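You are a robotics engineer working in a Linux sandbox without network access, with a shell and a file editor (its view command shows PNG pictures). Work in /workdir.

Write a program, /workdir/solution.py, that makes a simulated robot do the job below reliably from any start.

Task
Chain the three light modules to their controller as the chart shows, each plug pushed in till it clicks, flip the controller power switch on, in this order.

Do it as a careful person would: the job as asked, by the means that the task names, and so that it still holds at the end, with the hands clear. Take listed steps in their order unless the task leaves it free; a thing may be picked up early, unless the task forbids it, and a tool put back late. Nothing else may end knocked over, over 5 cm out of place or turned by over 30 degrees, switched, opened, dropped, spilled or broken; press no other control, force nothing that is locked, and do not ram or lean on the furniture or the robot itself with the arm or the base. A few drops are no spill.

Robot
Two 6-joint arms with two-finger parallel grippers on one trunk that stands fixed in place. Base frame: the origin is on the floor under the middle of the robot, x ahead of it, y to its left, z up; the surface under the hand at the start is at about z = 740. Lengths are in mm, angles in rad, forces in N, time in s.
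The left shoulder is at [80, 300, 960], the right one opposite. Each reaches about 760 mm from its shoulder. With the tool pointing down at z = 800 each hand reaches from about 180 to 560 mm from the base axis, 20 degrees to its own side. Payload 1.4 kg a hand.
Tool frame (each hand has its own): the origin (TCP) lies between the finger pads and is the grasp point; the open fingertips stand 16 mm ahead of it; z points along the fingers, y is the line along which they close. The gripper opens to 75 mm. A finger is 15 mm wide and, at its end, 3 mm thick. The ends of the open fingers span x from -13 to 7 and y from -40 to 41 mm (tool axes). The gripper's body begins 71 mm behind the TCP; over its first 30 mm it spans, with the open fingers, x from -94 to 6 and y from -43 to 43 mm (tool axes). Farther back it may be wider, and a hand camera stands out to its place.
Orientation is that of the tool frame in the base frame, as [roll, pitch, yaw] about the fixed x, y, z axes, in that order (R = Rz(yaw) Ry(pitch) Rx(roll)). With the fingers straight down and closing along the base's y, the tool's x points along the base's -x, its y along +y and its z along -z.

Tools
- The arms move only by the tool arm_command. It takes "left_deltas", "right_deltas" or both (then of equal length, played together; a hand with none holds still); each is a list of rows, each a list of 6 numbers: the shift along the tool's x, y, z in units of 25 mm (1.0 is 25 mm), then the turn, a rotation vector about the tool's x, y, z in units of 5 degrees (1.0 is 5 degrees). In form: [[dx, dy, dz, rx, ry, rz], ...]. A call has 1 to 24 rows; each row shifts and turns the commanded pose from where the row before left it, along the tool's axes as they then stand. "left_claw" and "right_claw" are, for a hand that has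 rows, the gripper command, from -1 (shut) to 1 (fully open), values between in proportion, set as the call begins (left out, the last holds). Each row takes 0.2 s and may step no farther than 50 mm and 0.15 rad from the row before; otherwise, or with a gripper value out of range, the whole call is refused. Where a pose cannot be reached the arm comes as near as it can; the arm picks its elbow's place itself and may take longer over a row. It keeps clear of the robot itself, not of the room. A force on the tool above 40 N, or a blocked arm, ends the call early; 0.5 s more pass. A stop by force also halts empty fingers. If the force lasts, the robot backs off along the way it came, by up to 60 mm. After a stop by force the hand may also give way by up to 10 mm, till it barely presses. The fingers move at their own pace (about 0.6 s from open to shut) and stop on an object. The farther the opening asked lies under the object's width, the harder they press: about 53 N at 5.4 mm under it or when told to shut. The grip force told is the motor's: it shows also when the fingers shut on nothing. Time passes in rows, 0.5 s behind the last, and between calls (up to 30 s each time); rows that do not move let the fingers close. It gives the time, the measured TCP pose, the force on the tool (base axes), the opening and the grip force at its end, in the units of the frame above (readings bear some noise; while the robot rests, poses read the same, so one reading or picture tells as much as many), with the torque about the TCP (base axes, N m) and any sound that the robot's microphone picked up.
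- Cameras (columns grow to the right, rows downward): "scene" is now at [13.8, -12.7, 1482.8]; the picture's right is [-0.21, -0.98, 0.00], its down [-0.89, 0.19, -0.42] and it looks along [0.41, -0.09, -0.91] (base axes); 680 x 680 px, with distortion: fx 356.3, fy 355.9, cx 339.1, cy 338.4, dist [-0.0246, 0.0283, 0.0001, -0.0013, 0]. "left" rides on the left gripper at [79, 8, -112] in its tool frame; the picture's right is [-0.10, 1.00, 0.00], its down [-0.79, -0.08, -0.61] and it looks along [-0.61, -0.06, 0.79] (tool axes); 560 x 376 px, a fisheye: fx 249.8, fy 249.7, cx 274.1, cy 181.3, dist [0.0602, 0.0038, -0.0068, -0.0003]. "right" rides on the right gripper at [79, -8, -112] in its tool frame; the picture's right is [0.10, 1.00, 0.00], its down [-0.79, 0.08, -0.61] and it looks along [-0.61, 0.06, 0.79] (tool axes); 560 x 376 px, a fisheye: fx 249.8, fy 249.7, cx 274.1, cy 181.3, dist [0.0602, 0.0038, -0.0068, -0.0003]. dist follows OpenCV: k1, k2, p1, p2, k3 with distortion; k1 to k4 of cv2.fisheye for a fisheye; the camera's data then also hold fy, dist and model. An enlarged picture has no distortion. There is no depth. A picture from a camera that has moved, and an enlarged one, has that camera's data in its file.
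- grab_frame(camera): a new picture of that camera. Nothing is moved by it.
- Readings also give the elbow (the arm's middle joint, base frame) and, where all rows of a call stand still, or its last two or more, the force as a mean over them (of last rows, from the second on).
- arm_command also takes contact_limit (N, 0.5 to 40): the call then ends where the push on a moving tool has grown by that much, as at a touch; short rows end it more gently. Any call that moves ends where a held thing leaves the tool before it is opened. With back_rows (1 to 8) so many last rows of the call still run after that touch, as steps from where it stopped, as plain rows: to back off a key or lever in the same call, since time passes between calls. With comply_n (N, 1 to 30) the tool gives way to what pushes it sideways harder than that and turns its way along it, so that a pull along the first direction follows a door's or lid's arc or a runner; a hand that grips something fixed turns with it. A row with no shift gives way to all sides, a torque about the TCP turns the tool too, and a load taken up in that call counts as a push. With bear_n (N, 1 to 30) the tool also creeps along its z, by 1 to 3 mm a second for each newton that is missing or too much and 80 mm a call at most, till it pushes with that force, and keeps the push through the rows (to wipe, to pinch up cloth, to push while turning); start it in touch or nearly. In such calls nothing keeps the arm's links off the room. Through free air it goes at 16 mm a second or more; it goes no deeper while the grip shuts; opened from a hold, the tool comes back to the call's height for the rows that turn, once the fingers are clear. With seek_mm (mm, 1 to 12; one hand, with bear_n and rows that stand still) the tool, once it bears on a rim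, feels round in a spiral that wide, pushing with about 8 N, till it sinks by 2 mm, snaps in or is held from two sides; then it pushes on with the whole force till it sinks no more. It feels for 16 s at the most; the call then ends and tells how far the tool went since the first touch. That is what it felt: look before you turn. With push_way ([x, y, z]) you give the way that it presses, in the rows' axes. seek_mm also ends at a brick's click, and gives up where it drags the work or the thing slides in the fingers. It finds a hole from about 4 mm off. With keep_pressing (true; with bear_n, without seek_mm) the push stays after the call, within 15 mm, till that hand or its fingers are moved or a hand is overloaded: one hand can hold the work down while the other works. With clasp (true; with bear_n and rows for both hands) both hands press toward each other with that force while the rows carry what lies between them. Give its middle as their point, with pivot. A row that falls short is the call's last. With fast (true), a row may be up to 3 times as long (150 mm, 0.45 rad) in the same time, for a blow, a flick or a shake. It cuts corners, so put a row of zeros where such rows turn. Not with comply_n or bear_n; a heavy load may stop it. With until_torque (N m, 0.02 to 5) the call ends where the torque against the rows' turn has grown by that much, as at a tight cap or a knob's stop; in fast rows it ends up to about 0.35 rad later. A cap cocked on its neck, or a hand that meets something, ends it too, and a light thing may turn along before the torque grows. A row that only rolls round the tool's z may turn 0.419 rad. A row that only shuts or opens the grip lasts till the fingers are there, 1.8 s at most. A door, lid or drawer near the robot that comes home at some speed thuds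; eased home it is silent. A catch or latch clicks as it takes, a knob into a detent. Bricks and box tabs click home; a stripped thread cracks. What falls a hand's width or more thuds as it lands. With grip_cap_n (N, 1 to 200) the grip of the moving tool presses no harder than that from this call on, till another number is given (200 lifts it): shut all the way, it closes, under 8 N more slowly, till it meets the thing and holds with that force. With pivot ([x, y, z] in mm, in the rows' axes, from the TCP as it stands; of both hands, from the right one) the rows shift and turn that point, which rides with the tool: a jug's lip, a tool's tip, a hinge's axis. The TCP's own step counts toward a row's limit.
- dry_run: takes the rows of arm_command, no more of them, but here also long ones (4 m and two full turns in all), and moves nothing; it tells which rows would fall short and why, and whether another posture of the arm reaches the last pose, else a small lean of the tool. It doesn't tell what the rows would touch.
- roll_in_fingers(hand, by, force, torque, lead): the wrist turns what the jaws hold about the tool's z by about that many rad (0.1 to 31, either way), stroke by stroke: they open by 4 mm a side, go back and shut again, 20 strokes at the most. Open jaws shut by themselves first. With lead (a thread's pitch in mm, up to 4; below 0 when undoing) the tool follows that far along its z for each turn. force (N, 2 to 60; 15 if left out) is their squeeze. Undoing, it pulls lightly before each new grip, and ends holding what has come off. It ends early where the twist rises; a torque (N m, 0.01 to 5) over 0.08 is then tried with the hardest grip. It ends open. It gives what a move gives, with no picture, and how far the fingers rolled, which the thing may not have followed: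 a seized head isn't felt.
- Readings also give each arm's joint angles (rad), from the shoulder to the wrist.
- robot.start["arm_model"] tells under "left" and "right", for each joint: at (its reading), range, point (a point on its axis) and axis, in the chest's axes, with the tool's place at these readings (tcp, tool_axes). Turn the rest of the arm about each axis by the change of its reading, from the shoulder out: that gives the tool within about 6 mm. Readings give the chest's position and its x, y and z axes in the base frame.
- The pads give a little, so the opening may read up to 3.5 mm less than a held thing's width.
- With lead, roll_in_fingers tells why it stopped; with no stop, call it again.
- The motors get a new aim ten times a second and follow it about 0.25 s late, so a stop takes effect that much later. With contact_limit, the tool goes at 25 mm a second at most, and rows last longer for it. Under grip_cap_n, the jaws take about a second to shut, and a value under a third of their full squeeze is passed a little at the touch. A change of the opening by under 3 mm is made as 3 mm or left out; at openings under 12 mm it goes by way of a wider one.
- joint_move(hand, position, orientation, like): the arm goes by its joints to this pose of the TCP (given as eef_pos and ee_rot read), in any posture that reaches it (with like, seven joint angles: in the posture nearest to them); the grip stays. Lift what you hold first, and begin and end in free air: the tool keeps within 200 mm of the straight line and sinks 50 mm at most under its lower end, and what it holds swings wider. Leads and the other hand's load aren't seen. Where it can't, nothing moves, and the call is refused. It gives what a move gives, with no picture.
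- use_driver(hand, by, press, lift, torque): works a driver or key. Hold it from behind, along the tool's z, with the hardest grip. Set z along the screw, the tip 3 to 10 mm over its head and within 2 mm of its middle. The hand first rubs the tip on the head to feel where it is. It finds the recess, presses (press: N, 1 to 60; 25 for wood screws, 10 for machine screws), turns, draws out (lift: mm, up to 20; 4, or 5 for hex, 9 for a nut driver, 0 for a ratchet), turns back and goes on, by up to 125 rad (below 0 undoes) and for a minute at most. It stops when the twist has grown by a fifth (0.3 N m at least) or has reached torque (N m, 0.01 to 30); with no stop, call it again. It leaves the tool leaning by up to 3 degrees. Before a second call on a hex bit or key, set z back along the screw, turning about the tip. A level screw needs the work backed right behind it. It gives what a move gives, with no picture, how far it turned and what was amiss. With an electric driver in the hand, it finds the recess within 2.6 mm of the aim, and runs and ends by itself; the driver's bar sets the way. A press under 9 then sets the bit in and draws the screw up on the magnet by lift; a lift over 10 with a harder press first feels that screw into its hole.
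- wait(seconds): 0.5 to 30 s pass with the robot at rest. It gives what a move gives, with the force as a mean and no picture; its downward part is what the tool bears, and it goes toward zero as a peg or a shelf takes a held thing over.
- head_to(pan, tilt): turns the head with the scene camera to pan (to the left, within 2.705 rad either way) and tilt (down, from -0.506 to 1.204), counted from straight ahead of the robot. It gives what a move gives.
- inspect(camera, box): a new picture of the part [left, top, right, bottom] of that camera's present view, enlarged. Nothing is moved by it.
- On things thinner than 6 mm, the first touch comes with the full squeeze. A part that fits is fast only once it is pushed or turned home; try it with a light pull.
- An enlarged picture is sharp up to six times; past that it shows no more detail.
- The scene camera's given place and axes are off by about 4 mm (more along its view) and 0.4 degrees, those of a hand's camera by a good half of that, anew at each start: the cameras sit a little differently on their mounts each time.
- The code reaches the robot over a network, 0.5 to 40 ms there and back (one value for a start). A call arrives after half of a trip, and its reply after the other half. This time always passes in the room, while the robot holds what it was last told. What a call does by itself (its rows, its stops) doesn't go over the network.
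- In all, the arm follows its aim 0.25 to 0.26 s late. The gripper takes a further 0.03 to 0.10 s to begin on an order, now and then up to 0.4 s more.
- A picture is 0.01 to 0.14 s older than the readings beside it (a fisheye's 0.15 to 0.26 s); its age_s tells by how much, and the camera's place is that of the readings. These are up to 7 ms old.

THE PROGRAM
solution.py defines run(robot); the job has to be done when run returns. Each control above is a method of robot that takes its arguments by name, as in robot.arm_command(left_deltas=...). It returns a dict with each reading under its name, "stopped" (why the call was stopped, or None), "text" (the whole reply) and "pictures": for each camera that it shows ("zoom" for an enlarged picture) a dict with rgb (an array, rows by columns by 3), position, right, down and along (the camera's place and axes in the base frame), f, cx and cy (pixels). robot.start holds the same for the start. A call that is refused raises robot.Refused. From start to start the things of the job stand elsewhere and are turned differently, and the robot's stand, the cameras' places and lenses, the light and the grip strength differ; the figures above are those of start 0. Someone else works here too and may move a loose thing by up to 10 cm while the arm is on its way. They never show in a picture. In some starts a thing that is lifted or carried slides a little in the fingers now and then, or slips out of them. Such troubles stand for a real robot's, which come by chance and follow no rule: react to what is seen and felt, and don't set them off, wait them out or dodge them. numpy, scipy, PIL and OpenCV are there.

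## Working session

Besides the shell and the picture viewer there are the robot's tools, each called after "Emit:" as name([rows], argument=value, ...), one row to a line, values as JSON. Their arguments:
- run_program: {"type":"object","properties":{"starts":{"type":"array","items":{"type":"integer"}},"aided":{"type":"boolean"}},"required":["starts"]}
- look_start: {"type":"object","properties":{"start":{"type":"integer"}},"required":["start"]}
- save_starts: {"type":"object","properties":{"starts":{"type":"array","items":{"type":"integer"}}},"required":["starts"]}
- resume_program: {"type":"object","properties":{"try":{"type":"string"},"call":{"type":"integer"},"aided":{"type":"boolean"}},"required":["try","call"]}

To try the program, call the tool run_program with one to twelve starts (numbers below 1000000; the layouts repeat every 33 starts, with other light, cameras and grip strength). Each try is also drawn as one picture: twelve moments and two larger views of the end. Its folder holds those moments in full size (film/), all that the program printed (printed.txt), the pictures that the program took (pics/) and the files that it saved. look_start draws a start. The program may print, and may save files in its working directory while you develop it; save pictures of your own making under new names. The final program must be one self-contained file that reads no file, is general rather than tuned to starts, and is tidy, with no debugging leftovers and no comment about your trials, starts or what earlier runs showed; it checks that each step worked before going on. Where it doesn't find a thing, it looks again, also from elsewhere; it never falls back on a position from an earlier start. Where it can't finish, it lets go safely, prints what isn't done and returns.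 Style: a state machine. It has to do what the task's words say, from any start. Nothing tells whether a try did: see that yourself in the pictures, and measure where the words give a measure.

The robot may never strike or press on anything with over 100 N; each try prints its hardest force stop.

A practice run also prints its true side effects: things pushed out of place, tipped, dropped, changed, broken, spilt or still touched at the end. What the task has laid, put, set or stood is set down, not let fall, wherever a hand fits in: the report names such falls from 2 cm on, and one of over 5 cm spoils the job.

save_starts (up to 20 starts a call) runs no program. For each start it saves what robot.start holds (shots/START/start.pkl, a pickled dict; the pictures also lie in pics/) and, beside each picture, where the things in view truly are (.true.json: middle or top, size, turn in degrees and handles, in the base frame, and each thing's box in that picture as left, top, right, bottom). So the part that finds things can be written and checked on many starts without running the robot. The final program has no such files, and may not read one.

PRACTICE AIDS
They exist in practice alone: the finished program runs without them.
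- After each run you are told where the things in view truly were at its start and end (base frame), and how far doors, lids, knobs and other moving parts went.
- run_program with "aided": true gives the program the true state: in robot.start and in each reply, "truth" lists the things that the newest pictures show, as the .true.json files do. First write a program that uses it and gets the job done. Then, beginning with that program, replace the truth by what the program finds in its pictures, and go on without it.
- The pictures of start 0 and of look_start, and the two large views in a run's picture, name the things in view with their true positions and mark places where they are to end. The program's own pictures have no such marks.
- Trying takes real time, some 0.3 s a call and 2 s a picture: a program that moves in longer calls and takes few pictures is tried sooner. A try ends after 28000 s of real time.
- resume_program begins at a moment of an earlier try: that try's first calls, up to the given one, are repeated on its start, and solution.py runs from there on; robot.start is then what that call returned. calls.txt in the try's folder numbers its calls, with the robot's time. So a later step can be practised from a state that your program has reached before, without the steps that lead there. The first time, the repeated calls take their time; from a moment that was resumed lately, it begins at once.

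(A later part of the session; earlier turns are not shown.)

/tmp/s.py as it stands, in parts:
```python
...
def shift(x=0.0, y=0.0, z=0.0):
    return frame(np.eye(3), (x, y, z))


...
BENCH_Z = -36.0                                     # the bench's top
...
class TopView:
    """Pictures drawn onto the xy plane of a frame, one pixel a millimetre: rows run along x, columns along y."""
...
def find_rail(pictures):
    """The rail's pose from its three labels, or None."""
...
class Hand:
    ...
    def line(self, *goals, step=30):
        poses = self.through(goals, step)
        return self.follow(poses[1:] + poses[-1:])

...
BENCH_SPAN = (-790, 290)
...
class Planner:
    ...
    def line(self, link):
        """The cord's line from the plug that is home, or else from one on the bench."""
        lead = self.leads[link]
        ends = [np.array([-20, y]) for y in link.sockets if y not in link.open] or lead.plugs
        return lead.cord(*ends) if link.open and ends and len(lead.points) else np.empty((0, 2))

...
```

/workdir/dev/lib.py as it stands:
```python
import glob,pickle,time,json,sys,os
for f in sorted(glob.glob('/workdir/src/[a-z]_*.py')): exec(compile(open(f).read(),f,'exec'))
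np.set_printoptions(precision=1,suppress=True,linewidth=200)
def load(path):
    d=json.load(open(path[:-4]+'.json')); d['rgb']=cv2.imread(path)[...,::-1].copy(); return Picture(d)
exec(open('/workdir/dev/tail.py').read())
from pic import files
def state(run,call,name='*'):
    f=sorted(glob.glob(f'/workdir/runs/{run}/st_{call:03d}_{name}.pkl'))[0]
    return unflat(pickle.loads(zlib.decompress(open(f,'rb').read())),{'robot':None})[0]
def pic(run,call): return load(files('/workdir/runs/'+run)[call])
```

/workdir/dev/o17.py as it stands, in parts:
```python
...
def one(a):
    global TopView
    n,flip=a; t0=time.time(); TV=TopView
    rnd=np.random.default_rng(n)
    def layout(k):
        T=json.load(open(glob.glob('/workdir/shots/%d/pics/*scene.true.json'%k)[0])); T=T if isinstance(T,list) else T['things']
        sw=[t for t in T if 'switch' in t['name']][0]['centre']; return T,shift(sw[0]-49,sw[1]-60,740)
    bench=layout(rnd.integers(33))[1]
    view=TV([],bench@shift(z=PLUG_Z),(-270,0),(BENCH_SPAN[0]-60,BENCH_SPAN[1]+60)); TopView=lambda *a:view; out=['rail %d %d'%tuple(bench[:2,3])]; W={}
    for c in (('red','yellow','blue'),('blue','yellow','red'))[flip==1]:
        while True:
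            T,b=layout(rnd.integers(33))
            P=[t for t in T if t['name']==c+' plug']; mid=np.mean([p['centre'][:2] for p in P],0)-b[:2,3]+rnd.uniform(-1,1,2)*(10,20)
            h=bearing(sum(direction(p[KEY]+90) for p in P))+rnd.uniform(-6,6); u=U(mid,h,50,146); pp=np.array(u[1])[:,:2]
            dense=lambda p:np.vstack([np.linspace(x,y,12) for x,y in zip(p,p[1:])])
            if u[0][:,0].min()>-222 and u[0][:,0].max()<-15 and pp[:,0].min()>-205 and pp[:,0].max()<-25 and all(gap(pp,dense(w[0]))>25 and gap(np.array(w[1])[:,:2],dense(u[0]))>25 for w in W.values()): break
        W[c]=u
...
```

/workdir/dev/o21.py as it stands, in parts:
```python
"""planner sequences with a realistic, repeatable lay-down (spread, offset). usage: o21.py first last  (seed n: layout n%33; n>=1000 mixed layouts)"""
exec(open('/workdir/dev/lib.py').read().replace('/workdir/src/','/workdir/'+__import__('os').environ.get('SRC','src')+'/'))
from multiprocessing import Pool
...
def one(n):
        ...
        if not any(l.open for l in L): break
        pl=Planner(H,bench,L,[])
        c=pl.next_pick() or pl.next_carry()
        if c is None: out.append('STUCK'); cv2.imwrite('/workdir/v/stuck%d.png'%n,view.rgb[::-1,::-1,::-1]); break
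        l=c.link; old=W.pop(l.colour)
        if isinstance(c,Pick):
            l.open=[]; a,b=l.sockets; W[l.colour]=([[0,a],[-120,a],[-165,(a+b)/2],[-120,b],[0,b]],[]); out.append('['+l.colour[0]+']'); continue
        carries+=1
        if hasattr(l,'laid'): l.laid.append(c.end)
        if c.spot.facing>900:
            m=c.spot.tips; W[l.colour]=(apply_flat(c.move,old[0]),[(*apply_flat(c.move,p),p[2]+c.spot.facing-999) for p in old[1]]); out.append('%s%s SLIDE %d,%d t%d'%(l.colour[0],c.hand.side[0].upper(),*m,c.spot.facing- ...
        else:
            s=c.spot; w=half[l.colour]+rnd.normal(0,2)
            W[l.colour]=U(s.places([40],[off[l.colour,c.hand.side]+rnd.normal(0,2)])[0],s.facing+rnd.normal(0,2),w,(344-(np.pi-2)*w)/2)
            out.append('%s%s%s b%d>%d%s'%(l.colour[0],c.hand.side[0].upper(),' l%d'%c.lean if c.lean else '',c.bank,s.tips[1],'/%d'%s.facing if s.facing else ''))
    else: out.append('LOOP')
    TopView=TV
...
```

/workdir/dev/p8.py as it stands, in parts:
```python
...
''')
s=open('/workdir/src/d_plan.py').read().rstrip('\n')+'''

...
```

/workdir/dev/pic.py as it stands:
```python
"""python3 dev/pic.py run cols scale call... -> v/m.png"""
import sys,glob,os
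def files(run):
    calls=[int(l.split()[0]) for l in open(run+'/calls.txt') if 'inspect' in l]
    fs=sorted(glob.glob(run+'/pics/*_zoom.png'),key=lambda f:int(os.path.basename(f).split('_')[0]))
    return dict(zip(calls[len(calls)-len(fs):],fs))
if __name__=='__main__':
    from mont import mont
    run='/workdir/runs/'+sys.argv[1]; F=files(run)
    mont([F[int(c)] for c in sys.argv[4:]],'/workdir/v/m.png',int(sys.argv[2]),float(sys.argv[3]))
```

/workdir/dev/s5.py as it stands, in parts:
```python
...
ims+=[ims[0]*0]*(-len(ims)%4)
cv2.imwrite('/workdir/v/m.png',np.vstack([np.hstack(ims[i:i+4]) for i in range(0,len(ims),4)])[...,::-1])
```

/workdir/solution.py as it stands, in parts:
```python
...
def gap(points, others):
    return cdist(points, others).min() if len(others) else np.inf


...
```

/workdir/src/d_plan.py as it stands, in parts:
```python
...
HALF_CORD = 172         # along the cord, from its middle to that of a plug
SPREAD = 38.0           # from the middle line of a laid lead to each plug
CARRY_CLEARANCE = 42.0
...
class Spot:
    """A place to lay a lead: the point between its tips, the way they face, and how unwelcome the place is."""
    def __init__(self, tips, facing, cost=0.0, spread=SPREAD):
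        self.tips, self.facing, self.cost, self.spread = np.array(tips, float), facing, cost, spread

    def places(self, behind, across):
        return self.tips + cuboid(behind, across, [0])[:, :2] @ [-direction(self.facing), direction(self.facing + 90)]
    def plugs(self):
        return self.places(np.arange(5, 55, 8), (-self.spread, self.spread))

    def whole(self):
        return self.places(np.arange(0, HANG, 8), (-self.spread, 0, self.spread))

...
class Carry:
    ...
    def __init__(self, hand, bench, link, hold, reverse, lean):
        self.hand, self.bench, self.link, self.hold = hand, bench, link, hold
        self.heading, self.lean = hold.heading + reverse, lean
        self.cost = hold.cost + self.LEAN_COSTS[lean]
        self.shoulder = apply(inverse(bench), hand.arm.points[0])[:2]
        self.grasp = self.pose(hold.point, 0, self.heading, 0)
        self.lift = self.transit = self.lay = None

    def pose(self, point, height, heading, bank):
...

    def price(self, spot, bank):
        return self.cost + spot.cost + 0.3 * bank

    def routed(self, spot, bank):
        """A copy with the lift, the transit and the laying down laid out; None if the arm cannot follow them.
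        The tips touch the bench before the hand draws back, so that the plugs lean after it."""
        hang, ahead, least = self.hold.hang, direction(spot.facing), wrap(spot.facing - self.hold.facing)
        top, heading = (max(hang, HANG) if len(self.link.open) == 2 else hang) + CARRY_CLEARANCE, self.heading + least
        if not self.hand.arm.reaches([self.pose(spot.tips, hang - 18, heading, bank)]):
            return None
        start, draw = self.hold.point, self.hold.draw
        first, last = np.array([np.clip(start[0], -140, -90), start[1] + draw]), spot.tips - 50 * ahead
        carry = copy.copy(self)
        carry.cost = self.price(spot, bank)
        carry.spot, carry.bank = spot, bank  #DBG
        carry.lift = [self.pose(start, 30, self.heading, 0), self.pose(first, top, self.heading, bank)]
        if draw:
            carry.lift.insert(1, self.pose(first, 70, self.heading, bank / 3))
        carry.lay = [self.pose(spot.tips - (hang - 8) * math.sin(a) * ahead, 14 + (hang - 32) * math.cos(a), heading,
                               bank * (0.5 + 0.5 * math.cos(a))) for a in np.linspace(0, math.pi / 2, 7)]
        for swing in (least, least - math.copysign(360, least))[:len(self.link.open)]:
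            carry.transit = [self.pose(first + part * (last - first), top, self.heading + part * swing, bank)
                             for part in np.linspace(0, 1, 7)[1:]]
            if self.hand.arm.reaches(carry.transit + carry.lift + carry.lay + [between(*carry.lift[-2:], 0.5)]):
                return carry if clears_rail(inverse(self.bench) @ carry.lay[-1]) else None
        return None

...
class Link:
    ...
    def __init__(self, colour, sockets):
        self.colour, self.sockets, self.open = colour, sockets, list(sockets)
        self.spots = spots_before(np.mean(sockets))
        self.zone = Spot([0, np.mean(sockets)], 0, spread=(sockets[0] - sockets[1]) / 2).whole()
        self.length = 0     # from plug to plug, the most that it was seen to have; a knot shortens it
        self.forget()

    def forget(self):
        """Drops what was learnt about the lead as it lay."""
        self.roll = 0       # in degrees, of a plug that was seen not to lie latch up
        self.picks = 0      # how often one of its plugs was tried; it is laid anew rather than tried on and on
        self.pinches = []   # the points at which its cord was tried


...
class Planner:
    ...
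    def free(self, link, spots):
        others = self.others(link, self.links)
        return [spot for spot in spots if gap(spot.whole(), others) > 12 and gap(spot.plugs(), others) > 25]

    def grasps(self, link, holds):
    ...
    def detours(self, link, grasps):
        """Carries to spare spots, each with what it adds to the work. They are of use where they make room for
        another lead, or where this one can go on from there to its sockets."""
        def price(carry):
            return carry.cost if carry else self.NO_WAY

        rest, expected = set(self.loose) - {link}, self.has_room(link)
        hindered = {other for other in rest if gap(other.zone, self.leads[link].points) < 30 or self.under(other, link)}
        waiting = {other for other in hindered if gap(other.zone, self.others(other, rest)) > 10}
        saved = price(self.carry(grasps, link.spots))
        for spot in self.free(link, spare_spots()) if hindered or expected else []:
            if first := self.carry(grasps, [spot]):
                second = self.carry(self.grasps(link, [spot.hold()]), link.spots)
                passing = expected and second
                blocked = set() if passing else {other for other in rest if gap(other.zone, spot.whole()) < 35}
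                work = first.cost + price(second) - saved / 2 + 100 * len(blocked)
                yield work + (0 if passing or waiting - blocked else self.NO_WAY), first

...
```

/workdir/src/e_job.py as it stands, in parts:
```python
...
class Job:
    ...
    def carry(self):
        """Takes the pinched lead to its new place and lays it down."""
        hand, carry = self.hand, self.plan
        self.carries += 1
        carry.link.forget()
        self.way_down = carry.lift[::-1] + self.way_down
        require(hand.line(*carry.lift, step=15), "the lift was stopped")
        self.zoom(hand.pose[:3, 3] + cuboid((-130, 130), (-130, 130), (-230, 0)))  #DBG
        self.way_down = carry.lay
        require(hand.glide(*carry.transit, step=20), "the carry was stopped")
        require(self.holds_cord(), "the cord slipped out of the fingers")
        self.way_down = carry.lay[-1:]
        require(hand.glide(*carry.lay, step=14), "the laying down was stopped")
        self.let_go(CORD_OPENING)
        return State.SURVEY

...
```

```bash
cd /workdir && python3 - <<'E'
import re
p='src/d_plan.py'; s=open(p).read()
def rep(a,b):
    global s
    assert s.count(a)==1,(a,s.count(a)); s=s.replace(a,b)
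rep("SPREAD = 38.0 ","SPREAD = 48.0 ")
rep("""        self.tips, self.facing, self.cost, self.spread = np.array(tips, float), facing, cost, spread
""","""        self.tips, self.facing, self.cost, self.spread = np.array(tips, float), facing, cost, spread
        self.name = (*tips, facing)
""")
rep("        self.lift = self.transit = self.lay = None\n","        self.lift = self.transit = self.lay = self.target = None\n")
rep("""    def price(self, spot, bank):
        return self.cost + spot.cost + 0.3 * bank
""","""    def price(self, spot, bank):
        \"\"\"A spot on which the lead has been laid already is unlikely to serve better a second time.\"\"\"
        return self.cost + spot.cost + 0.3 * bank + 100 * self.link.laid.count(spot.name) ** 2
""")
rep("        carry.cost = self.price(spot, bank)\n","        carry.cost, carry.target = self.price(spot, bank), spot.name\n")
rep("""        self.length = 0     # from plug to plug, the most that it was seen to have; a knot shortens it
""","""        self.length = 0     # from plug to plug, the most that it was seen to have; a knot shortens it
        self.laid = []      # the names of the spots to which it was carried
""")
rep("""        others = self.others(link, self.links)
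        return [spot for spot in spots if gap(spot.whole(), others) > 12 and gap(spot.plugs(), others) > 25]
""","""        \"\"\"Those of the spots that have room for the lead; the less they leave round its plugs, the less welcome.\"\"\"
        others = self.others(link, self.links)
        rooms = {spot: gap(spot.plugs(), others) for spot in spots if gap(spot.whole(), others) > 12}
        return [Spot(spot.tips, spot.facing, spot.cost + 2 * max(0, 45 - room))
                for spot, room in rooms.items() if room > 22]
""")
rep("gap(other.zone, spot.whole()) < 35}","gap(other.zone, spot.whole()) < 45}")
open(p,'w').write(s)
p='src/e_job.py'; s=open(p).read()
rep("""        carry.link.forget()
        self.way_down = carry.lift[::-1]""","""        carry.link.forget()
        carry.link.laid.append(carry.target)
        self.way_down = carry.lift[::-1]""")
open(p,'w').write(s)
E
sed -i 's/l.laid.append(c.end)/l.laid.append(c.target)/' dev/o21.py
(time OMP_NUM_THREADS=1 OPENBLAS_NUM_THREADS=1 timeout 560 python3 dev/o21.py 0 66 > v/o21_v5.txt) 2>&1 | grep real; cut -c1-200 v/o21_v5.txt
```

```text
real	3m27.419s
0 L0 n4 rR b25>-720; yR b25>-57/30; [y]; bR l10 b25>-260; [b]; rR b25>-460; [r] T6
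1 L1 n4 bR b0>-685; rL l10 b60>-460/-15; [r]; yL l22 b0>-57; [y]; bR b25>-260; [b] T5
2 L2 n5 rR b45>-720; bR l10 b25>-475; yR b25>-57/30; [y]; bR b25>-260; [b]; rR b25>-460; [r] T7
3 L3 n5 rR l10 b25>-650; yR SLIDE -80,24 t-40; yR b25>-57/30; [y]; bR b25>-260; [b]; rR b25>-460; [r] T6
4 L4 n7 yR SLIDE -44,9 t-20; yR b25>-615; bR SLIDE -61,-10 t20; bR b25>-260; [b]; rL SLIDE -70,-79 t-40; rR b25>-435; [r]; yR b45>-57; [y] T13
5 L5 n5 rR l10 b25>-720; yR SLIDE -81,19 t-40; yR b25>-57/30; [y]; bR b25>-260; [b]; rR b25>-460; [r] T7
6 L6 n6 yR SLIDE -41,24 t-20; yR b0>-615; bR l10 b25>-260; [b]; rL SLIDE -70,-33 t-40; rR l10 b25>-460; [r]; yR b60>-57/15; [y] T11
7 L7 n5 yL l10 b45>225; bR l22 b0>-260; [b]; rL SLIDE -69,29 t-40; rR b25>-460; [r]; yL b25>-57; [y] T6
8 L8 n5 yR l10 b25>-685; bR b25>-260; [b]; rL l22 b25>-90; rR b25>-460; [r]; yR b60>-57; [y] T7
9 L9 n5 yR b25>-615; bR SLIDE -79,-65 t40; bR b25>-260; [b]; rR l22 b25>-460; [r]; yR l-10 b45>-57/15; [y] T5
10 L10 n4 yL l10 b25>190; bR l22 b0>-260; [b]; rR l10 b25>-460; [r]; yL b25>-57; [y] T3
11 L11 n4 rR b25>-685; yR b25>-57/30; [y]; bR l22 b0>-260; [b]; rR b25>-460; [r] T5
12 L12 n4 rR b25>-650; yR l10 b25>-57/30; [y]; bR l10 b25>-260; [b]; rR b0>-460; [r] T5
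13 L13 n6 bR SLIDE -22,-35 t20; yR b25>-685; bR b25>-285; [b]; rR SLIDE -74,36 t-40; rR b25>-460; [r]; yR b25>-57/30; [y] T6
14 L14 n4 yR b25>-720; bR l22 b0>-260; [b]; rL l22 b60>-435/-30; [r]; yR b25>-57/30; [y] T4
15 L15 n5 rR l22 b0>-650; bR SLIDE -61,-24 t40; yR b25>-57/30; [y]; bR b25>-260; [b]; rR b25>-460; [r] T5
16 L16 n6 bL l10 b45>120; yR l22 b0>-615; bL b60>-285; [b]; rR SLIDE -82,53 t-40; rR b25>-460; [r]; yR b60>-57/15; [y] T8
17 L17 n5 rR b25>-650; bR l10 b25>-510; yR b25>-57/30; [y]; bR b25>-260; [b]; rR b25>-460; [r] T6
18 L18 n4 rR l10 b25>-650; yR b25>-57/30; [y]; bR l10 b25>-260; [b]; rR b0>-460; [r] T5
19 L19 n5 rR b25>-720; yR b25>-57/30; [y]; bR SLIDE -68,-3 t20; bR b25>-260; [b]; rR b25>-460; [r] T6
20 L20 n4 yL l10 b45>225; bR b25>-260; [b]; rR l22 b25>-460; [r]; yL b25>-57; [y] T5
21 L21 n5 rR b25>-650; bR l10 b25>-475; yR l10 b25>-57/30; [y]; bR b25>-260; [b]; rR b25>-460; [r] T7
22 L22 n4 yR b25>-615; bR b25>-260; [b]; rL l22 b60>-460/-30; [r]; yR l-10 b45>-57/15; [y] T6
23 L23 n5 rL b0>120; yL l22 b45>-57; [y]; bR SLIDE -91,-64 t40; bR b45>-260; [b]; rL b60>-435/-15; [r] T6
24 L24 n5 rR l22 b45>-720; yR l22 b25>-57/30; [y]; bR SLIDE -70,-6 t40; bR l10 b25>-260; [b]; rR b25>-460; [r] T6
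25 L25 n5 rR b25>-650; bL l-22 b25>120; rR b0>-460; [r]; yR b25>-57/30; [y]; bL l10 b45>-260; [b] T6
26 L26 n4 yL l10 b45>155; bR l10 b25>-260; [b]; rR l10 b25>-460; [r]; yL b25>-57; [y] T3
27 L27 n5 rR b25>-720; yR SLIDE -82,12 t-40; yR b25>-57/30; [y]; bR b25>-260; [b]; rR b25>-460; [r] T7
28 L28 n4 yR b25>-650; bR b25>-260; [b]; rR b25>-460; [r]; yR b60>-57; [y] T3
29 L29 n5 yR b25>-650; bR l10 b25>-260; [b]; rL l22 b25>-90; rR b25>-460; [r]; yR b60>-57; [y] T7
30 L30 n3 yR l10 b25>-57/30; [y]; bR l22 b0>-260; [b]; rR b25>-460; [r] T1
31 L31 n6 rR l-22 b25>-615; bR l10 b45>-90; rR b25>-460; [r]; yR l10 b25>-685; bR b45>-260; [b]; yR b25>-57/30; [y] T7
32 L32 n5 bR b60>-755/-90; rL l22 b25>-90; rR b45>-460; [r]; yR l10 b25>-57/30; [y]; bR b45>-260; [b] T6
33 L0 n4 rR b25>-720; yR b25>-57/30; [y]; bR l10 b25>-260; [b]; rR b25>-460; [r] T4
34 L1 n4 bR b0>-685; rR l-10 b45>-460; [r]; yL l22 b0>-57; [y]; bR b25>-260; [b] T4
35 L2 n5 rR b45>-720; bR l10 b25>-475; yR b25>-57/30; [y]; bR b25>-260; [b]; rR b25>-460; [r] T6
36 L3 n5 rR l10 b25>-650; yR SLIDE -79,24 t-40; yR b25>-57/30; [y]; bR b25>-260; [b]; rR b0>-460; [r] T6
37 L4 n7 yR SLIDE -44,9 t-20; yR b25>-615; bR SLIDE -56,-11 t20; bR b25>-260; [b]; rL SLIDE -71,-76 t-40; rR b25>-460; [r]; yR l-10 b25>-57/15; [y] T10
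38 L5 n5 rR l10 b25>-720; yR SLIDE -80,20 t-40; yR b25>-57/30; [y]; bR b25>-260; [b]; rR b25>-460; [r] T7
39 L6 n5 rL l22 b25>120; bR SLIDE -23,-25 t20; yR b45>-57/30; [y]; bR l10 b25>-260; [b]; rL b60>-460/-30; [r] T6
40 L7 n5 yL l10 b45>225; bR l22 b0>-260; [b]; rL SLIDE -69,28 t-40; rR l10 b25>-460; [r]; yL b25>-57; [y] T7
41 L8 n5 yR l10 b25>-685; bR b25>-260; [b]; rL l22 b25>-90; rR b45>-460; [r]; yR b60>-57; [y] T6
42 L9 n5 yR b25>-615; bR SLIDE -80,-65 t40; bR b25>-260; [b]; rR l22 b25>-460; [r]; yR l-10 b45>-57/15; [y] T5
43 L10 n4 yL l10 b25>190; bR l22 b0>-260; [b]; rR l10 b25>-460; [r]; yL b25>-57; [y] T4
44 L11 n4 yR b25>-685; bR l22 b0>-260; [b]; rR b25>-460; [r]; yR b25>-57/30; [y] T3
45 L12 n4 rR b25>-650; yR l10 b25>-57/30; [y]; bR l10 b25>-260; [b]; rR b0>-460; [r] T5
46 L13 n6 bR SLIDE -25,-39 t20; bR b25>-755/-90; yR b0>-300; rR l22 b25>-460; [r]; yR b45>-57; [y]; bR b25>-260; [b] T6
47 L14 n4 yR b25>-720; bR l22 b0>-260; [b]; rL l22 b60>-435/-30; [r]; yR b25>-57/30; [y] T4
48 L15 n5 rR l22 b0>-650; bR SLIDE -61,-24 t40; yR b25>-57/30; [y]; bR b25>-260; [b]; rR b25>-460; [r] T5
49 L16 n6 bL l10 b45>120; yR l22 b0>-615; bL b60>-285; [b]; rR SLIDE -82,52 t-40; rR b25>-460; [r]; yR b60>-57/15; [y] T6
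50 L17 n5 rR b25>-650; bR l10 b25>-475; yR b25>-57/30; [y]; bR b25>-260; [b]; rR b0>-460; [r] T6
51 L18 n4 rR l10 b25>-650; yR b25>-57/30; [y]; bR l10 b25>-260; [b]; rR b0>-460; [r] T5
52 L19 n5 rR b25>-720; yR b25>-57/30; [y]; bR SLIDE -68,-3 t20; bR b25>-260; [b]; rR b25>-460; [r] T6
53 L20 n4 yL l10 b45>225; bR b25>-260; [b]; rR l22 b45>-460; [r]; yL b25>-57; [y] T5
54 L21 n5 rR b25>-650; bR l10 b25>-475; yR l10 b25>-57/30; [y]; bR b25>-260; [b]; rR b25>-460; [r] T7
55 L22 n4 yR b25>-82/30; [y]; bR b25>-260; [b]; rL SLIDE -95,9 t-40; rR b25>-460; [r] T2
56 L23 n5 rL b0>120; yL l22 b45>-57; [y]; bR SLIDE -60,-66 t40; bR l10 b25>-260; [b]; rL b60>-435/-15; [r] T5
57 L24 n5 rR l22 b45>-720; yR l22 b25>-57/30; [y]; bR SLIDE -70,-4 t40; bR l10 b25>-260; [b]; rR b25>-460; [r] T6
58 L25 n5 rR b25>-650; bL l-22 b25>120; rR b0>-460; [r]; yR b25>-57/30; [y]; bL l10 b45>-260; [b] T7
59 L26 n4 yL l10 b45>155; bR l10 b25>-260; [b]; rR l10 b25>-460; [r]; yL b25>-57; [y] T3
60 L27 n5 rR b25>-720; yR SLIDE -82,13 t-40; yR b25>-57/30; [y]; bR b25>-260; [b]; rR b25>-460; [r] T7
61 L28 n4 yR b25>-650; bR b25>-260; [b]; rR b25>-460; [r]; yR b60>-57; [y] T3
62 L29 n5 yR b25>-650; bR l10 b25>-260; [b]; rL l22 b25>-90; rR b45>-460; [r]; yR b60>-57; [y] T8
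63 L30 n3 yR l10 b25>-57/30; [y]; bR l22 b0>-260; [b]; rR b25>-460; [r] T1
64 L31 n5 rR l-22 b25>-615; bR l10 b25>-475; yR l10 b25>-57/30; [y]; bR b25>-260; [b]; rR b25>-460; [r] T6
65 L32 n5 bR b60>-755/-90; rL l22 b25>-90; rR b45>-460; [r]; yR l10 b25>-57/30; [y]; bR b45>-260; [b] T6
```

```bash
cd /workdir && cat > dev/o22.py <<'E'
exec(open('/workdir/dev/lib.py').read())
ims=[]
for run in sys.argv[1:]:
    rail=find_rail([pic(run,c) for c in (5,6,7)]); bench=rail@shift(z=BENCH_Z)
    S=load(sorted(glob.glob(f'/workdir/runs/{run}/pics/005_scene.png'))[0])
    v=TopView([S],bench,(-300,60),(-1000,500)); im=v.rgb[::-1,::-1].copy()
    for y in BENCH_SPAN: cv2.line(im,(500-y,0),(500-y,360),(255,0,255),1)
    cv2.putText(im,run+' rail %d %d'%tuple(rail[:2,3]),(5,25),0,.8,(255,255,255),2); ims.append(cv2.resize(im,None,fx=.66,fy=.66))
cv2.imwrite('/workdir/v/m.png',np.vstack(ims)[...,::-1])
E
python3 dev/o22.py 063_start419 063_start426 063_start420 063_start418
```

```text
(no output)
```

View /workdir/v/m.png

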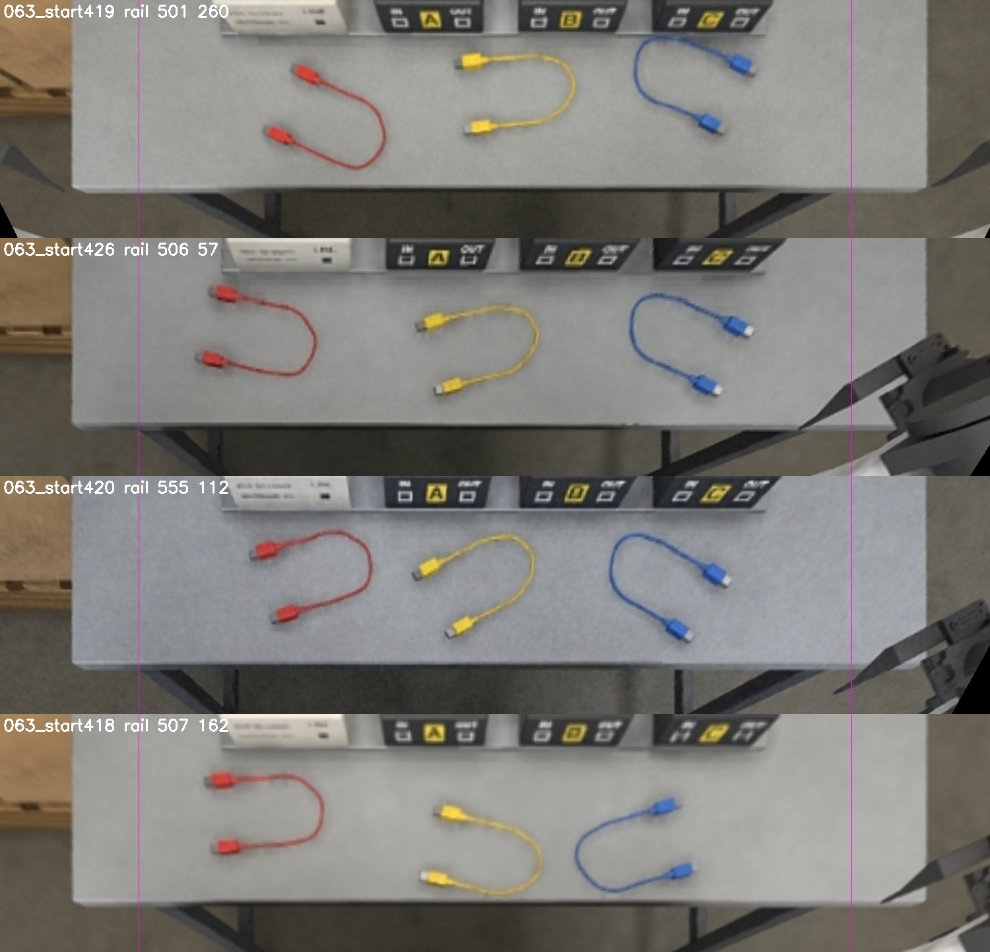

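```bash
cd /workdir && (time OMP_NUM_THREADS=1 OPENBLAS_NUM_THREADS=1 timeout 570 python3 dev/o21.py 1000 1140 > v/o21_v5b.txt) 2>&1 | grep real; wc -l v/o21_v5b.txt; awk '{print $3}' v/o21_v5b.txt | sort | uniq -c; grep -E "STUCK|LOOP| n([89]|1[0-9]) " v/o21_v5b.txt | cut -c1-400
```

```text
real	6m41.184s
140 v/o21_v5b.txt
      1 n2
      8 n3
     76 n4
     43 n5
     12 n6
1108 L19 n2 bR SLIDE -70,0 t40; bR b25>-300; STUCK T3
```

```bash
cd /workdir && cp v/stuck1108.png v/m.png; OMP_NUM_THREADS=1 SRC=src_bak62 python3 dev/o21.py - 1108 | cut -c1-400
```

```text
1108 L19 n2 bR SLIDE -70,0 t40; bR b25>-300; STUCK T4
```

View /workdir/v/m.png

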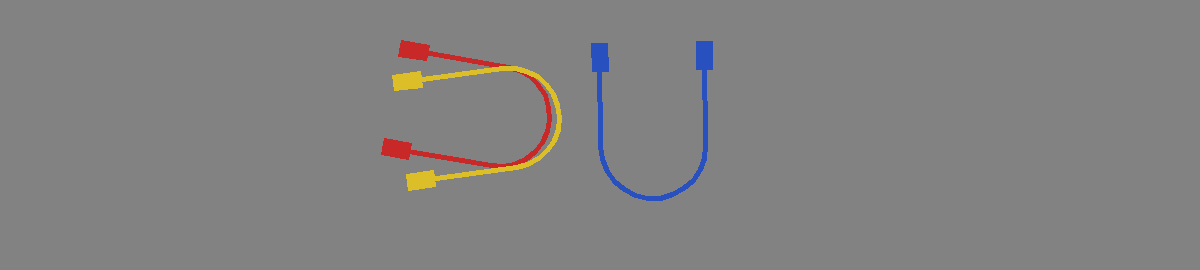

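```bash
cd /workdir && python3 - <<'E'
for run in ('063_start415','063_start423','062_start400'):
    L=[l.split() for l in open(f'/workdir/runs/{run}/calls.txt')]
    print(run,[ (l[0],l[1]) for l in L if 'head_to' in l[-1]])
L=[l.split() for l in open(f'/workdir/runs/063_start415/calls.txt')]
H=[int(l[0]) for l in L if 'head_to' in l[-1]]
for h in H[1:]:
    print(h,' '.join(l[0]+l[-1][0]+'@'+l[1] for l in L[h-22:h]))
E
```

```text
063_start415 [('3', '7.4'), ('96', '147.1'), ('129', '183.0'), ('198', '256.9')]
063_start423 [('3', '7.6'), ('312', '427.6')]
062_start400 [('3', '7.6'), ('390', '537.8')]
96 75i@122.9 76a@124.9 77i@124.9 78i@125.0 79a@126.3 80i@126.3 81i@126.4 82a@129.8 83i@129.8 84i@129.8 85a@133.2 86i@133.2 87i@133.3 88a@135.7 89a@136.4 90i@136.4 91i@136.5 92a@137.9 93a@139.8 94a@145.1 95a@145.8 96h@147.1
129 108a@158.2 109i@158.2 110a@160.5 111i@160.5 112a@161.9 113i@161.9 114i@162.0 115a@165.7 116i@165.7 117i@165.8 118a@169.1 119i@169.1 120i@169.2 121a@171.5 122a@172.2 123i@172.2 124i@172.3 125a@173.7 126a@175.6 127a@180.9 128a@181.6 129h@183.0
198 177i@234.1 178a@236.0 179i@236.0 180i@236.1 181a@237.7 182i@237.7 183i@237.8 184a@241.1 185i@241.2 186i@241.2 187a@243.8 188a@244.5 189i@244.5 190i@244.6 191a@247.0 192a@247.8 193i@247.8 194i@247.8 195a@249.2 196a@251.1 197a@255.7 198h@256.9
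```

```bash
cd /workdir && python3 dev/pic.py 063_start415 5 0.42 80 83 86 90 111 113 116 119 123 179 182 185 189 193 
```

```text
(no output)
```

View /workdir/v/m.png

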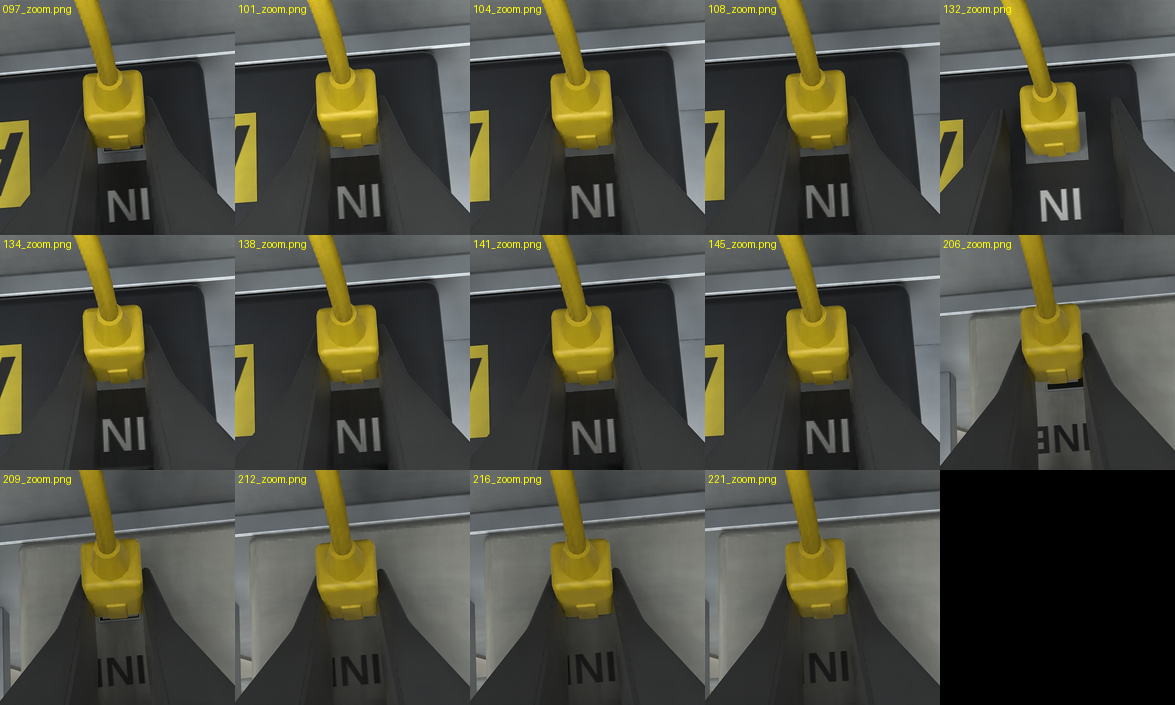

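```bash
cd /workdir && ./mk
```

```text
1623 solution.py
```

Emit:
run_program(starts=[415,419])

```text
start 415: the program ran to its end; ended at 507 s after 388 calls; force stops 1, the hardest at 40 N; side effects: none; picture: runs/064_start415/film.png
truly, at the start (base frame, mm): yellow patch lead middle [400.0, -184.0, 743.0]; yellow plug middle [372.0, -81.0, 747.0], turned -13.0 degrees; yellow plug middle [470.0, -104.0, 747.0], turned -13.0 degrees; blue patch lead middle [444.0, -332.0, 743.0]; blue plug middle [465.0, -436.0, 747.0], turned 163.0 degrees; blue plug middle [369.0, -407.0, 747.0], turned 163.0 degrees; red patch lead middle [352.0, 158.0, 743.0]; red plug middle [342.0, 263.0, 747.0], turned -22.0 degrees; red plug middle [434.0, 225.0, 747.0], turned -22.0 degrees; controller power switch middle [555.0, 220.0, 819.0], turned to -7.0 degrees (shut -7.0, open 7.0); wiring chart middle [804.0, -148.0, 873.0], turned -75.0 degrees
truly, at the end (base frame, mm): yellow patch lead middle [401.0, 102.0, 760.0]; yellow plug middle [492.0, 160.0, 776.0], turned -90.0 degrees; yellow plug middle [492.0, 45.0, 776.0], turned -90.0 degrees; blue patch lead middle [401.0, -100.0, 761.0]; blue plug middle [492.0, -45.0, 776.0], turned -90.0 degrees; blue plug middle [492.0, -155.0, 776.0], turned -90.0 degrees; red patch lead middle [401.0, -300.0, 761.0]; red plug middle [492.0, -245.0, 776.0], turned -90.0 degrees; red plug middle [492.0, -355.0, 776.0], turned -89.0 degrees; controller power switch middle [555.0, 220.0, 819.0], turned to 7.0 degrees (shut -7.0, open 7.0)
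truly, parts that move: controller power switch turns from -7 (shut) to 7 (open) degrees: -7 at the start, -7 to 7 on the way, 7 at the end

start 419: the program ran to its end; ended at 528 s after 385 calls; force stops 0; side effects: none; picture: runs/064_start419/film.png
truly, at the start (base frame, mm): yellow patch lead middle [428.0, -55.0, 743.0]; yellow plug middle [366.0, 31.0, 747.0], turned 8.0 degrees; yellow plug middle [465.0, 45.0, 747.0], turned 8.0 degrees; blue patch lead middle [456.0, -254.0, 743.0]; blue plug middle [460.0, -362.0, 747.0], turned 152.0 degrees; blue plug middle [372.0, -315.0, 747.0], turned 152.0 degrees; red patch lead middle [361.0, 227.0, 743.0]; red plug middle [355.0, 332.0, 747.0], turned -25.0 degrees; red plug middle [446.0, 291.0, 747.0], turned -25.0 degrees; controller power switch middle [555.0, 320.0, 819.0], turned to -7.0 degrees (shut -7.0, open 7.0)
truly, at the end (base frame, mm): yellow patch lead middle [401.0, 202.0, 760.0]; yellow plug middle [492.0, 260.0, 775.0], turned -90.0 degrees; yellow plug middle [492.0, 145.0, 776.0], turned -90.0 degrees; blue patch lead middle [401.0, -4.0, 758.0]; blue plug middle [492.0, 55.0, 776.0], turned -90.0 degrees; blue plug middle [492.0, -55.0, 776.0], turned -90.0 degrees; red patch lead middle [400.0, -200.0, 762.0]; red plug middle [492.0, -145.0, 776.0], turned -90.0 degrees; red plug middle [492.0, -255.0, 776.0], turned -90.0 degrees; controller power switch middle [555.0, 320.0, 819.0], turned to 7.0 degrees (shut -7.0, open 7.0)
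truly, parts that move: controller power switch turns from -7 (shut) to 7 (open) degrees: -7 at the start, -7 to 7 on the way, 7 at the end
```

```bash
cd /workdir && grep -nE "STOP|snap|click" runs/064_start415/printed.txt | cut -c1-220 | head -30; cat > solution.py <<'E'
def run(robot):
    print(robot.start["stopped"])
    print(robot.start["text"][:1500])
E
```

```text
25:   tip [13.3  0.1  0.1 -0.6 -0.8  0.3] 1.00 0.84 H [-9.5 -0.5 12.  -0.  -0.3] | #89 op15.2  heard: snap
38:     STOP stopped in row 9 (left hand): the force on the tool passed its limit at 40 N (th
64:   tip [13.5  0.2  0.1  0.4 -0.5  0.1] 0.97 0.84 H [-6.2  0.6 11.1 -0.1 -0.3] | #214 op15.2  heard: snap
76:   tip [13.3  0.3  0.1  0.7 -0.8  0.1] 1.00 0.81 H [-7.2  0.5 10.5  0.2 -0.3] | #251 op15.2  heard: snap
96:   tip [13.2  0.   0.1  0.6 -0.7 -0.1] 0.99 0.86 H [-5.9  0.3 12.2  0.4 -0.4] | #316 op15.2  heard: snap
112:     STOP stopped in row 10 (right hand): the arm was blocked; the commanded pose is now t
119:   press 18 lean 20 aim [-18.   -2.2   2.5]  | #384 op0.0  heard: click
```

Emit:
resume_program(try="063_start415", call=88)

```text
start 415: the program ran to its end; ended at 136 s after 0 calls; force stops 0; side effects: wj yellow lead b is still touched; picture: runs/065_start415/film.png
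truly, at the start (base frame, mm): yellow patch lead middle [400.0, -184.0, 743.0]; yellow plug middle [372.0, -81.0, 747.0], turned -13.0 degrees; yellow plug middle [470.0, -104.0, 747.0], turned -13.0 degrees; blue patch lead middle [444.0, -332.0, 743.0]; blue plug middle [465.0, -436.0, 747.0], turned 163.0 degrees; blue plug middle [369.0, -407.0, 747.0], turned 163.0 degrees; red patch lead middle [352.0, 158.0, 743.0]; red plug middle [342.0, 263.0, 747.0], turned -22.0 degrees; red plug middle [434.0, 225.0, 747.0], turned -22.0 degrees; controller power switch middle [555.0, 220.0, 819.0], turned to -7.0 degrees (shut -7.0, open 7.0); wiring chart middle [804.0, -148.0, 873.0], turned -75.0 degrees
truly, at the end (base frame, mm): yellow patch lead middle [369.0, 73.0, 753.0]; yellow plug middle [418.0, 162.0, 747.0], turned -66.0 degrees; yellow plug middle [489.0, 45.0, 776.0], turned -90.0 degrees; blue patch lead middle [447.0, -338.0, 743.0]; blue plug middle [465.0, -438.0, 747.0], turned 158.0 degrees; blue plug middle [367.0, -413.0, 747.0], turned 160.0 degrees; red patch lead middle [364.0, -567.0, 743.0]; red plug middle [456.0, -519.0, 747.0], turned -93.0 degrees; red plug middle [459.0, -607.0, 747.0], turned -83.0 degrees; controller power switch middle [555.0, 220.0, 819.0], turned to -7.0 degrees (shut -7.0, open 7.0); wiring chart middle [804.0, -148.0, 873.0], turned -75.0 degrees
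truly, parts that move: controller power switch turns from -7 (shut) to 7 (open) degrees: -7 at the start, -7 to -7 on the way, -7 at the end
stopped in row 10 (left hand): the arm was blocked (hand on something outside); the commanded pose is now the measured one
clock: 135.7
left_eef_pos: [491.2, 47.5, 785.5]
left_ee_rot: [3.103, 0.651, 3.093]
left_force: [-3.1, 0.8, -3.6]
left_wrist_torque: [0.13, 0.1, -0.03]
left_opening: 15.2
left_grip_force: 50.7
left_joint angles: [0.611, 0.752, 0.0, 1.672, 0.162, 1.934, 0.471]
left_elbow: [224.0, 184.9, 1153.2]
right_eef_pos: [185.5, -540.5, 919.8]
right_ee_rot: [3.136, 0.0, 2.04]
right_force: [0.1, 0.2, 0.6]
right_wrist_torque: [-0.03, -0.02, -0.02]
right_opening: 23.7
right_grip_force: 0.0
right_joint angles: [-1.096, 0.19, 0.0, 1.857, 1.094, 1.566, 0.005]
right_elbow: [92.0, -362.0, 1219.0]
left joints allow a turn about the tool's z of: [2.618, -1.571]
chest position: [0.2, -0.1, 960.1]
chest axes: [[1.0, 0.0001, -0.0001], [-0.0001, 1.0, 0.0], [0.0001, 0.0, 1.0]]
head pan, tilt: [0.0, 1.051]
stops so far: 1
stopped in row 10 (left hand): the arm was blocked (hand on something outside); the commanded pose is now the measured one
```

```bash
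cd /workdir && cp final_v4.py solution.py; cat runs/065*/printed.txt | head -40
```

```text
stopped in row 10 (left hand): the arm was blocked (hand on something outside); the commanded pose is now the measured one
clock: 135.7
left_eef_pos: [491.2, 47.5, 785.5]
left_ee_rot: [3.103, 0.651, 3.093]
left_force: [-3.1, 0.8, -3.6]
left_wrist_torque: [0.13, 0.1, -0.03]
left_opening: 15.2
left_grip_force: 50.7
left_joint angles: [0.611, 0.752, 0.0, 1.672, 0.162, 1.934, 0.471]
left_elbow: [224.0, 184.9, 1153.2]
right_eef_pos: [185.5, -540.5, 919.8]
right_ee_rot: [3.136, 0.0, 2.04]
right_force: [0.1, 0.2, 0.6]
right_wrist_torque: [-0.03, -0.02, -0.02]
right_opening: 23.7
right_grip_force: 0.0
right_joint angles: [-1.096, 0.19, 0.0, 1.857, 1.094, 1.566, 0.005]
right_elbow: [92.0, -362.0, 1219.0]
left joints allow a turn about the tool's z of: [2.618, -1.571]
chest position: [0.2, -0.1, 960.1]
chest axes: [[1.0, 0.0001, -0.0001], [-0.0001, 1.0, 0.0], [0.0001, 0.0, 1.0]]
head pan, tilt: [0.0, 1.051]
stops so far: 1
stopped in row 10 (left hand): the arm was blocked (hand on something outside); the commanded pose is now the measured one
```

```bash
cd /workdir && ./mk final && cp solution.py final_v5.py && cp -r src src_bak66 && diff final_v4.py final_v5.py; awk 'length>120' solution.py | wc -l; grep -c DBG solution.py
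```

```text
1540 solution.py
833c833
< SPREAD = 38.0           # from the middle line of a laid lead to each plug
---
> SPREAD = 48.0           # from the middle line of a laid lead to each plug
864a865
>         self.name = (*tips, facing)
913c914
<         self.lift = self.transit = self.lay = None
---
>         self.lift = self.transit = self.lay = self.target = None
931c932,933
<         return self.cost + spot.cost + 0.3 * bank
---
>         """A spot on which the lead has been laid already is unlikely to serve better a second time."""
>         return self.cost + spot.cost + 0.3 * bank + 100 * self.link.laid.count(spot.name) ** 2
943c945
<         carry.cost = self.price(spot, bank)
---
>         carry.cost, carry.target = self.price(spot, bank), spot.name
973a976
>         self.laid = []      # the names of the spots to which it was carried
1137a1141
>         """Those of the spots that have room for the lead; the less they leave round its plugs, the less welcome."""
1139c1143,1145
<         return [spot for spot in spots if gap(spot.whole(), others) > 12 and gap(spot.plugs(), others) > 25]
---
>         rooms = {spot: gap(spot.plugs(), others) for spot in spots if gap(spot.whole(), others) > 12}
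>         return [Spot(spot.tips, spot.facing, spot.cost + 2 * max(0, 45 - room))
>                 for spot, room in rooms.items() if room > 22]
1167c1173
<                 blocked = set() if passing else {other for other in rest if gap(other.zone, spot.whole()) < 35}
---
>                 blocked = set() if passing else {other for other in rest if gap(other.zone, spot.whole()) < 45}
1335a1342
>         carry.link.laid.append(carry.target)
0
0unused: ['align', 'finish', 'orient', 'pinch', 'push', 'recover', 'release', 'survey', 'switch']
long: []
```

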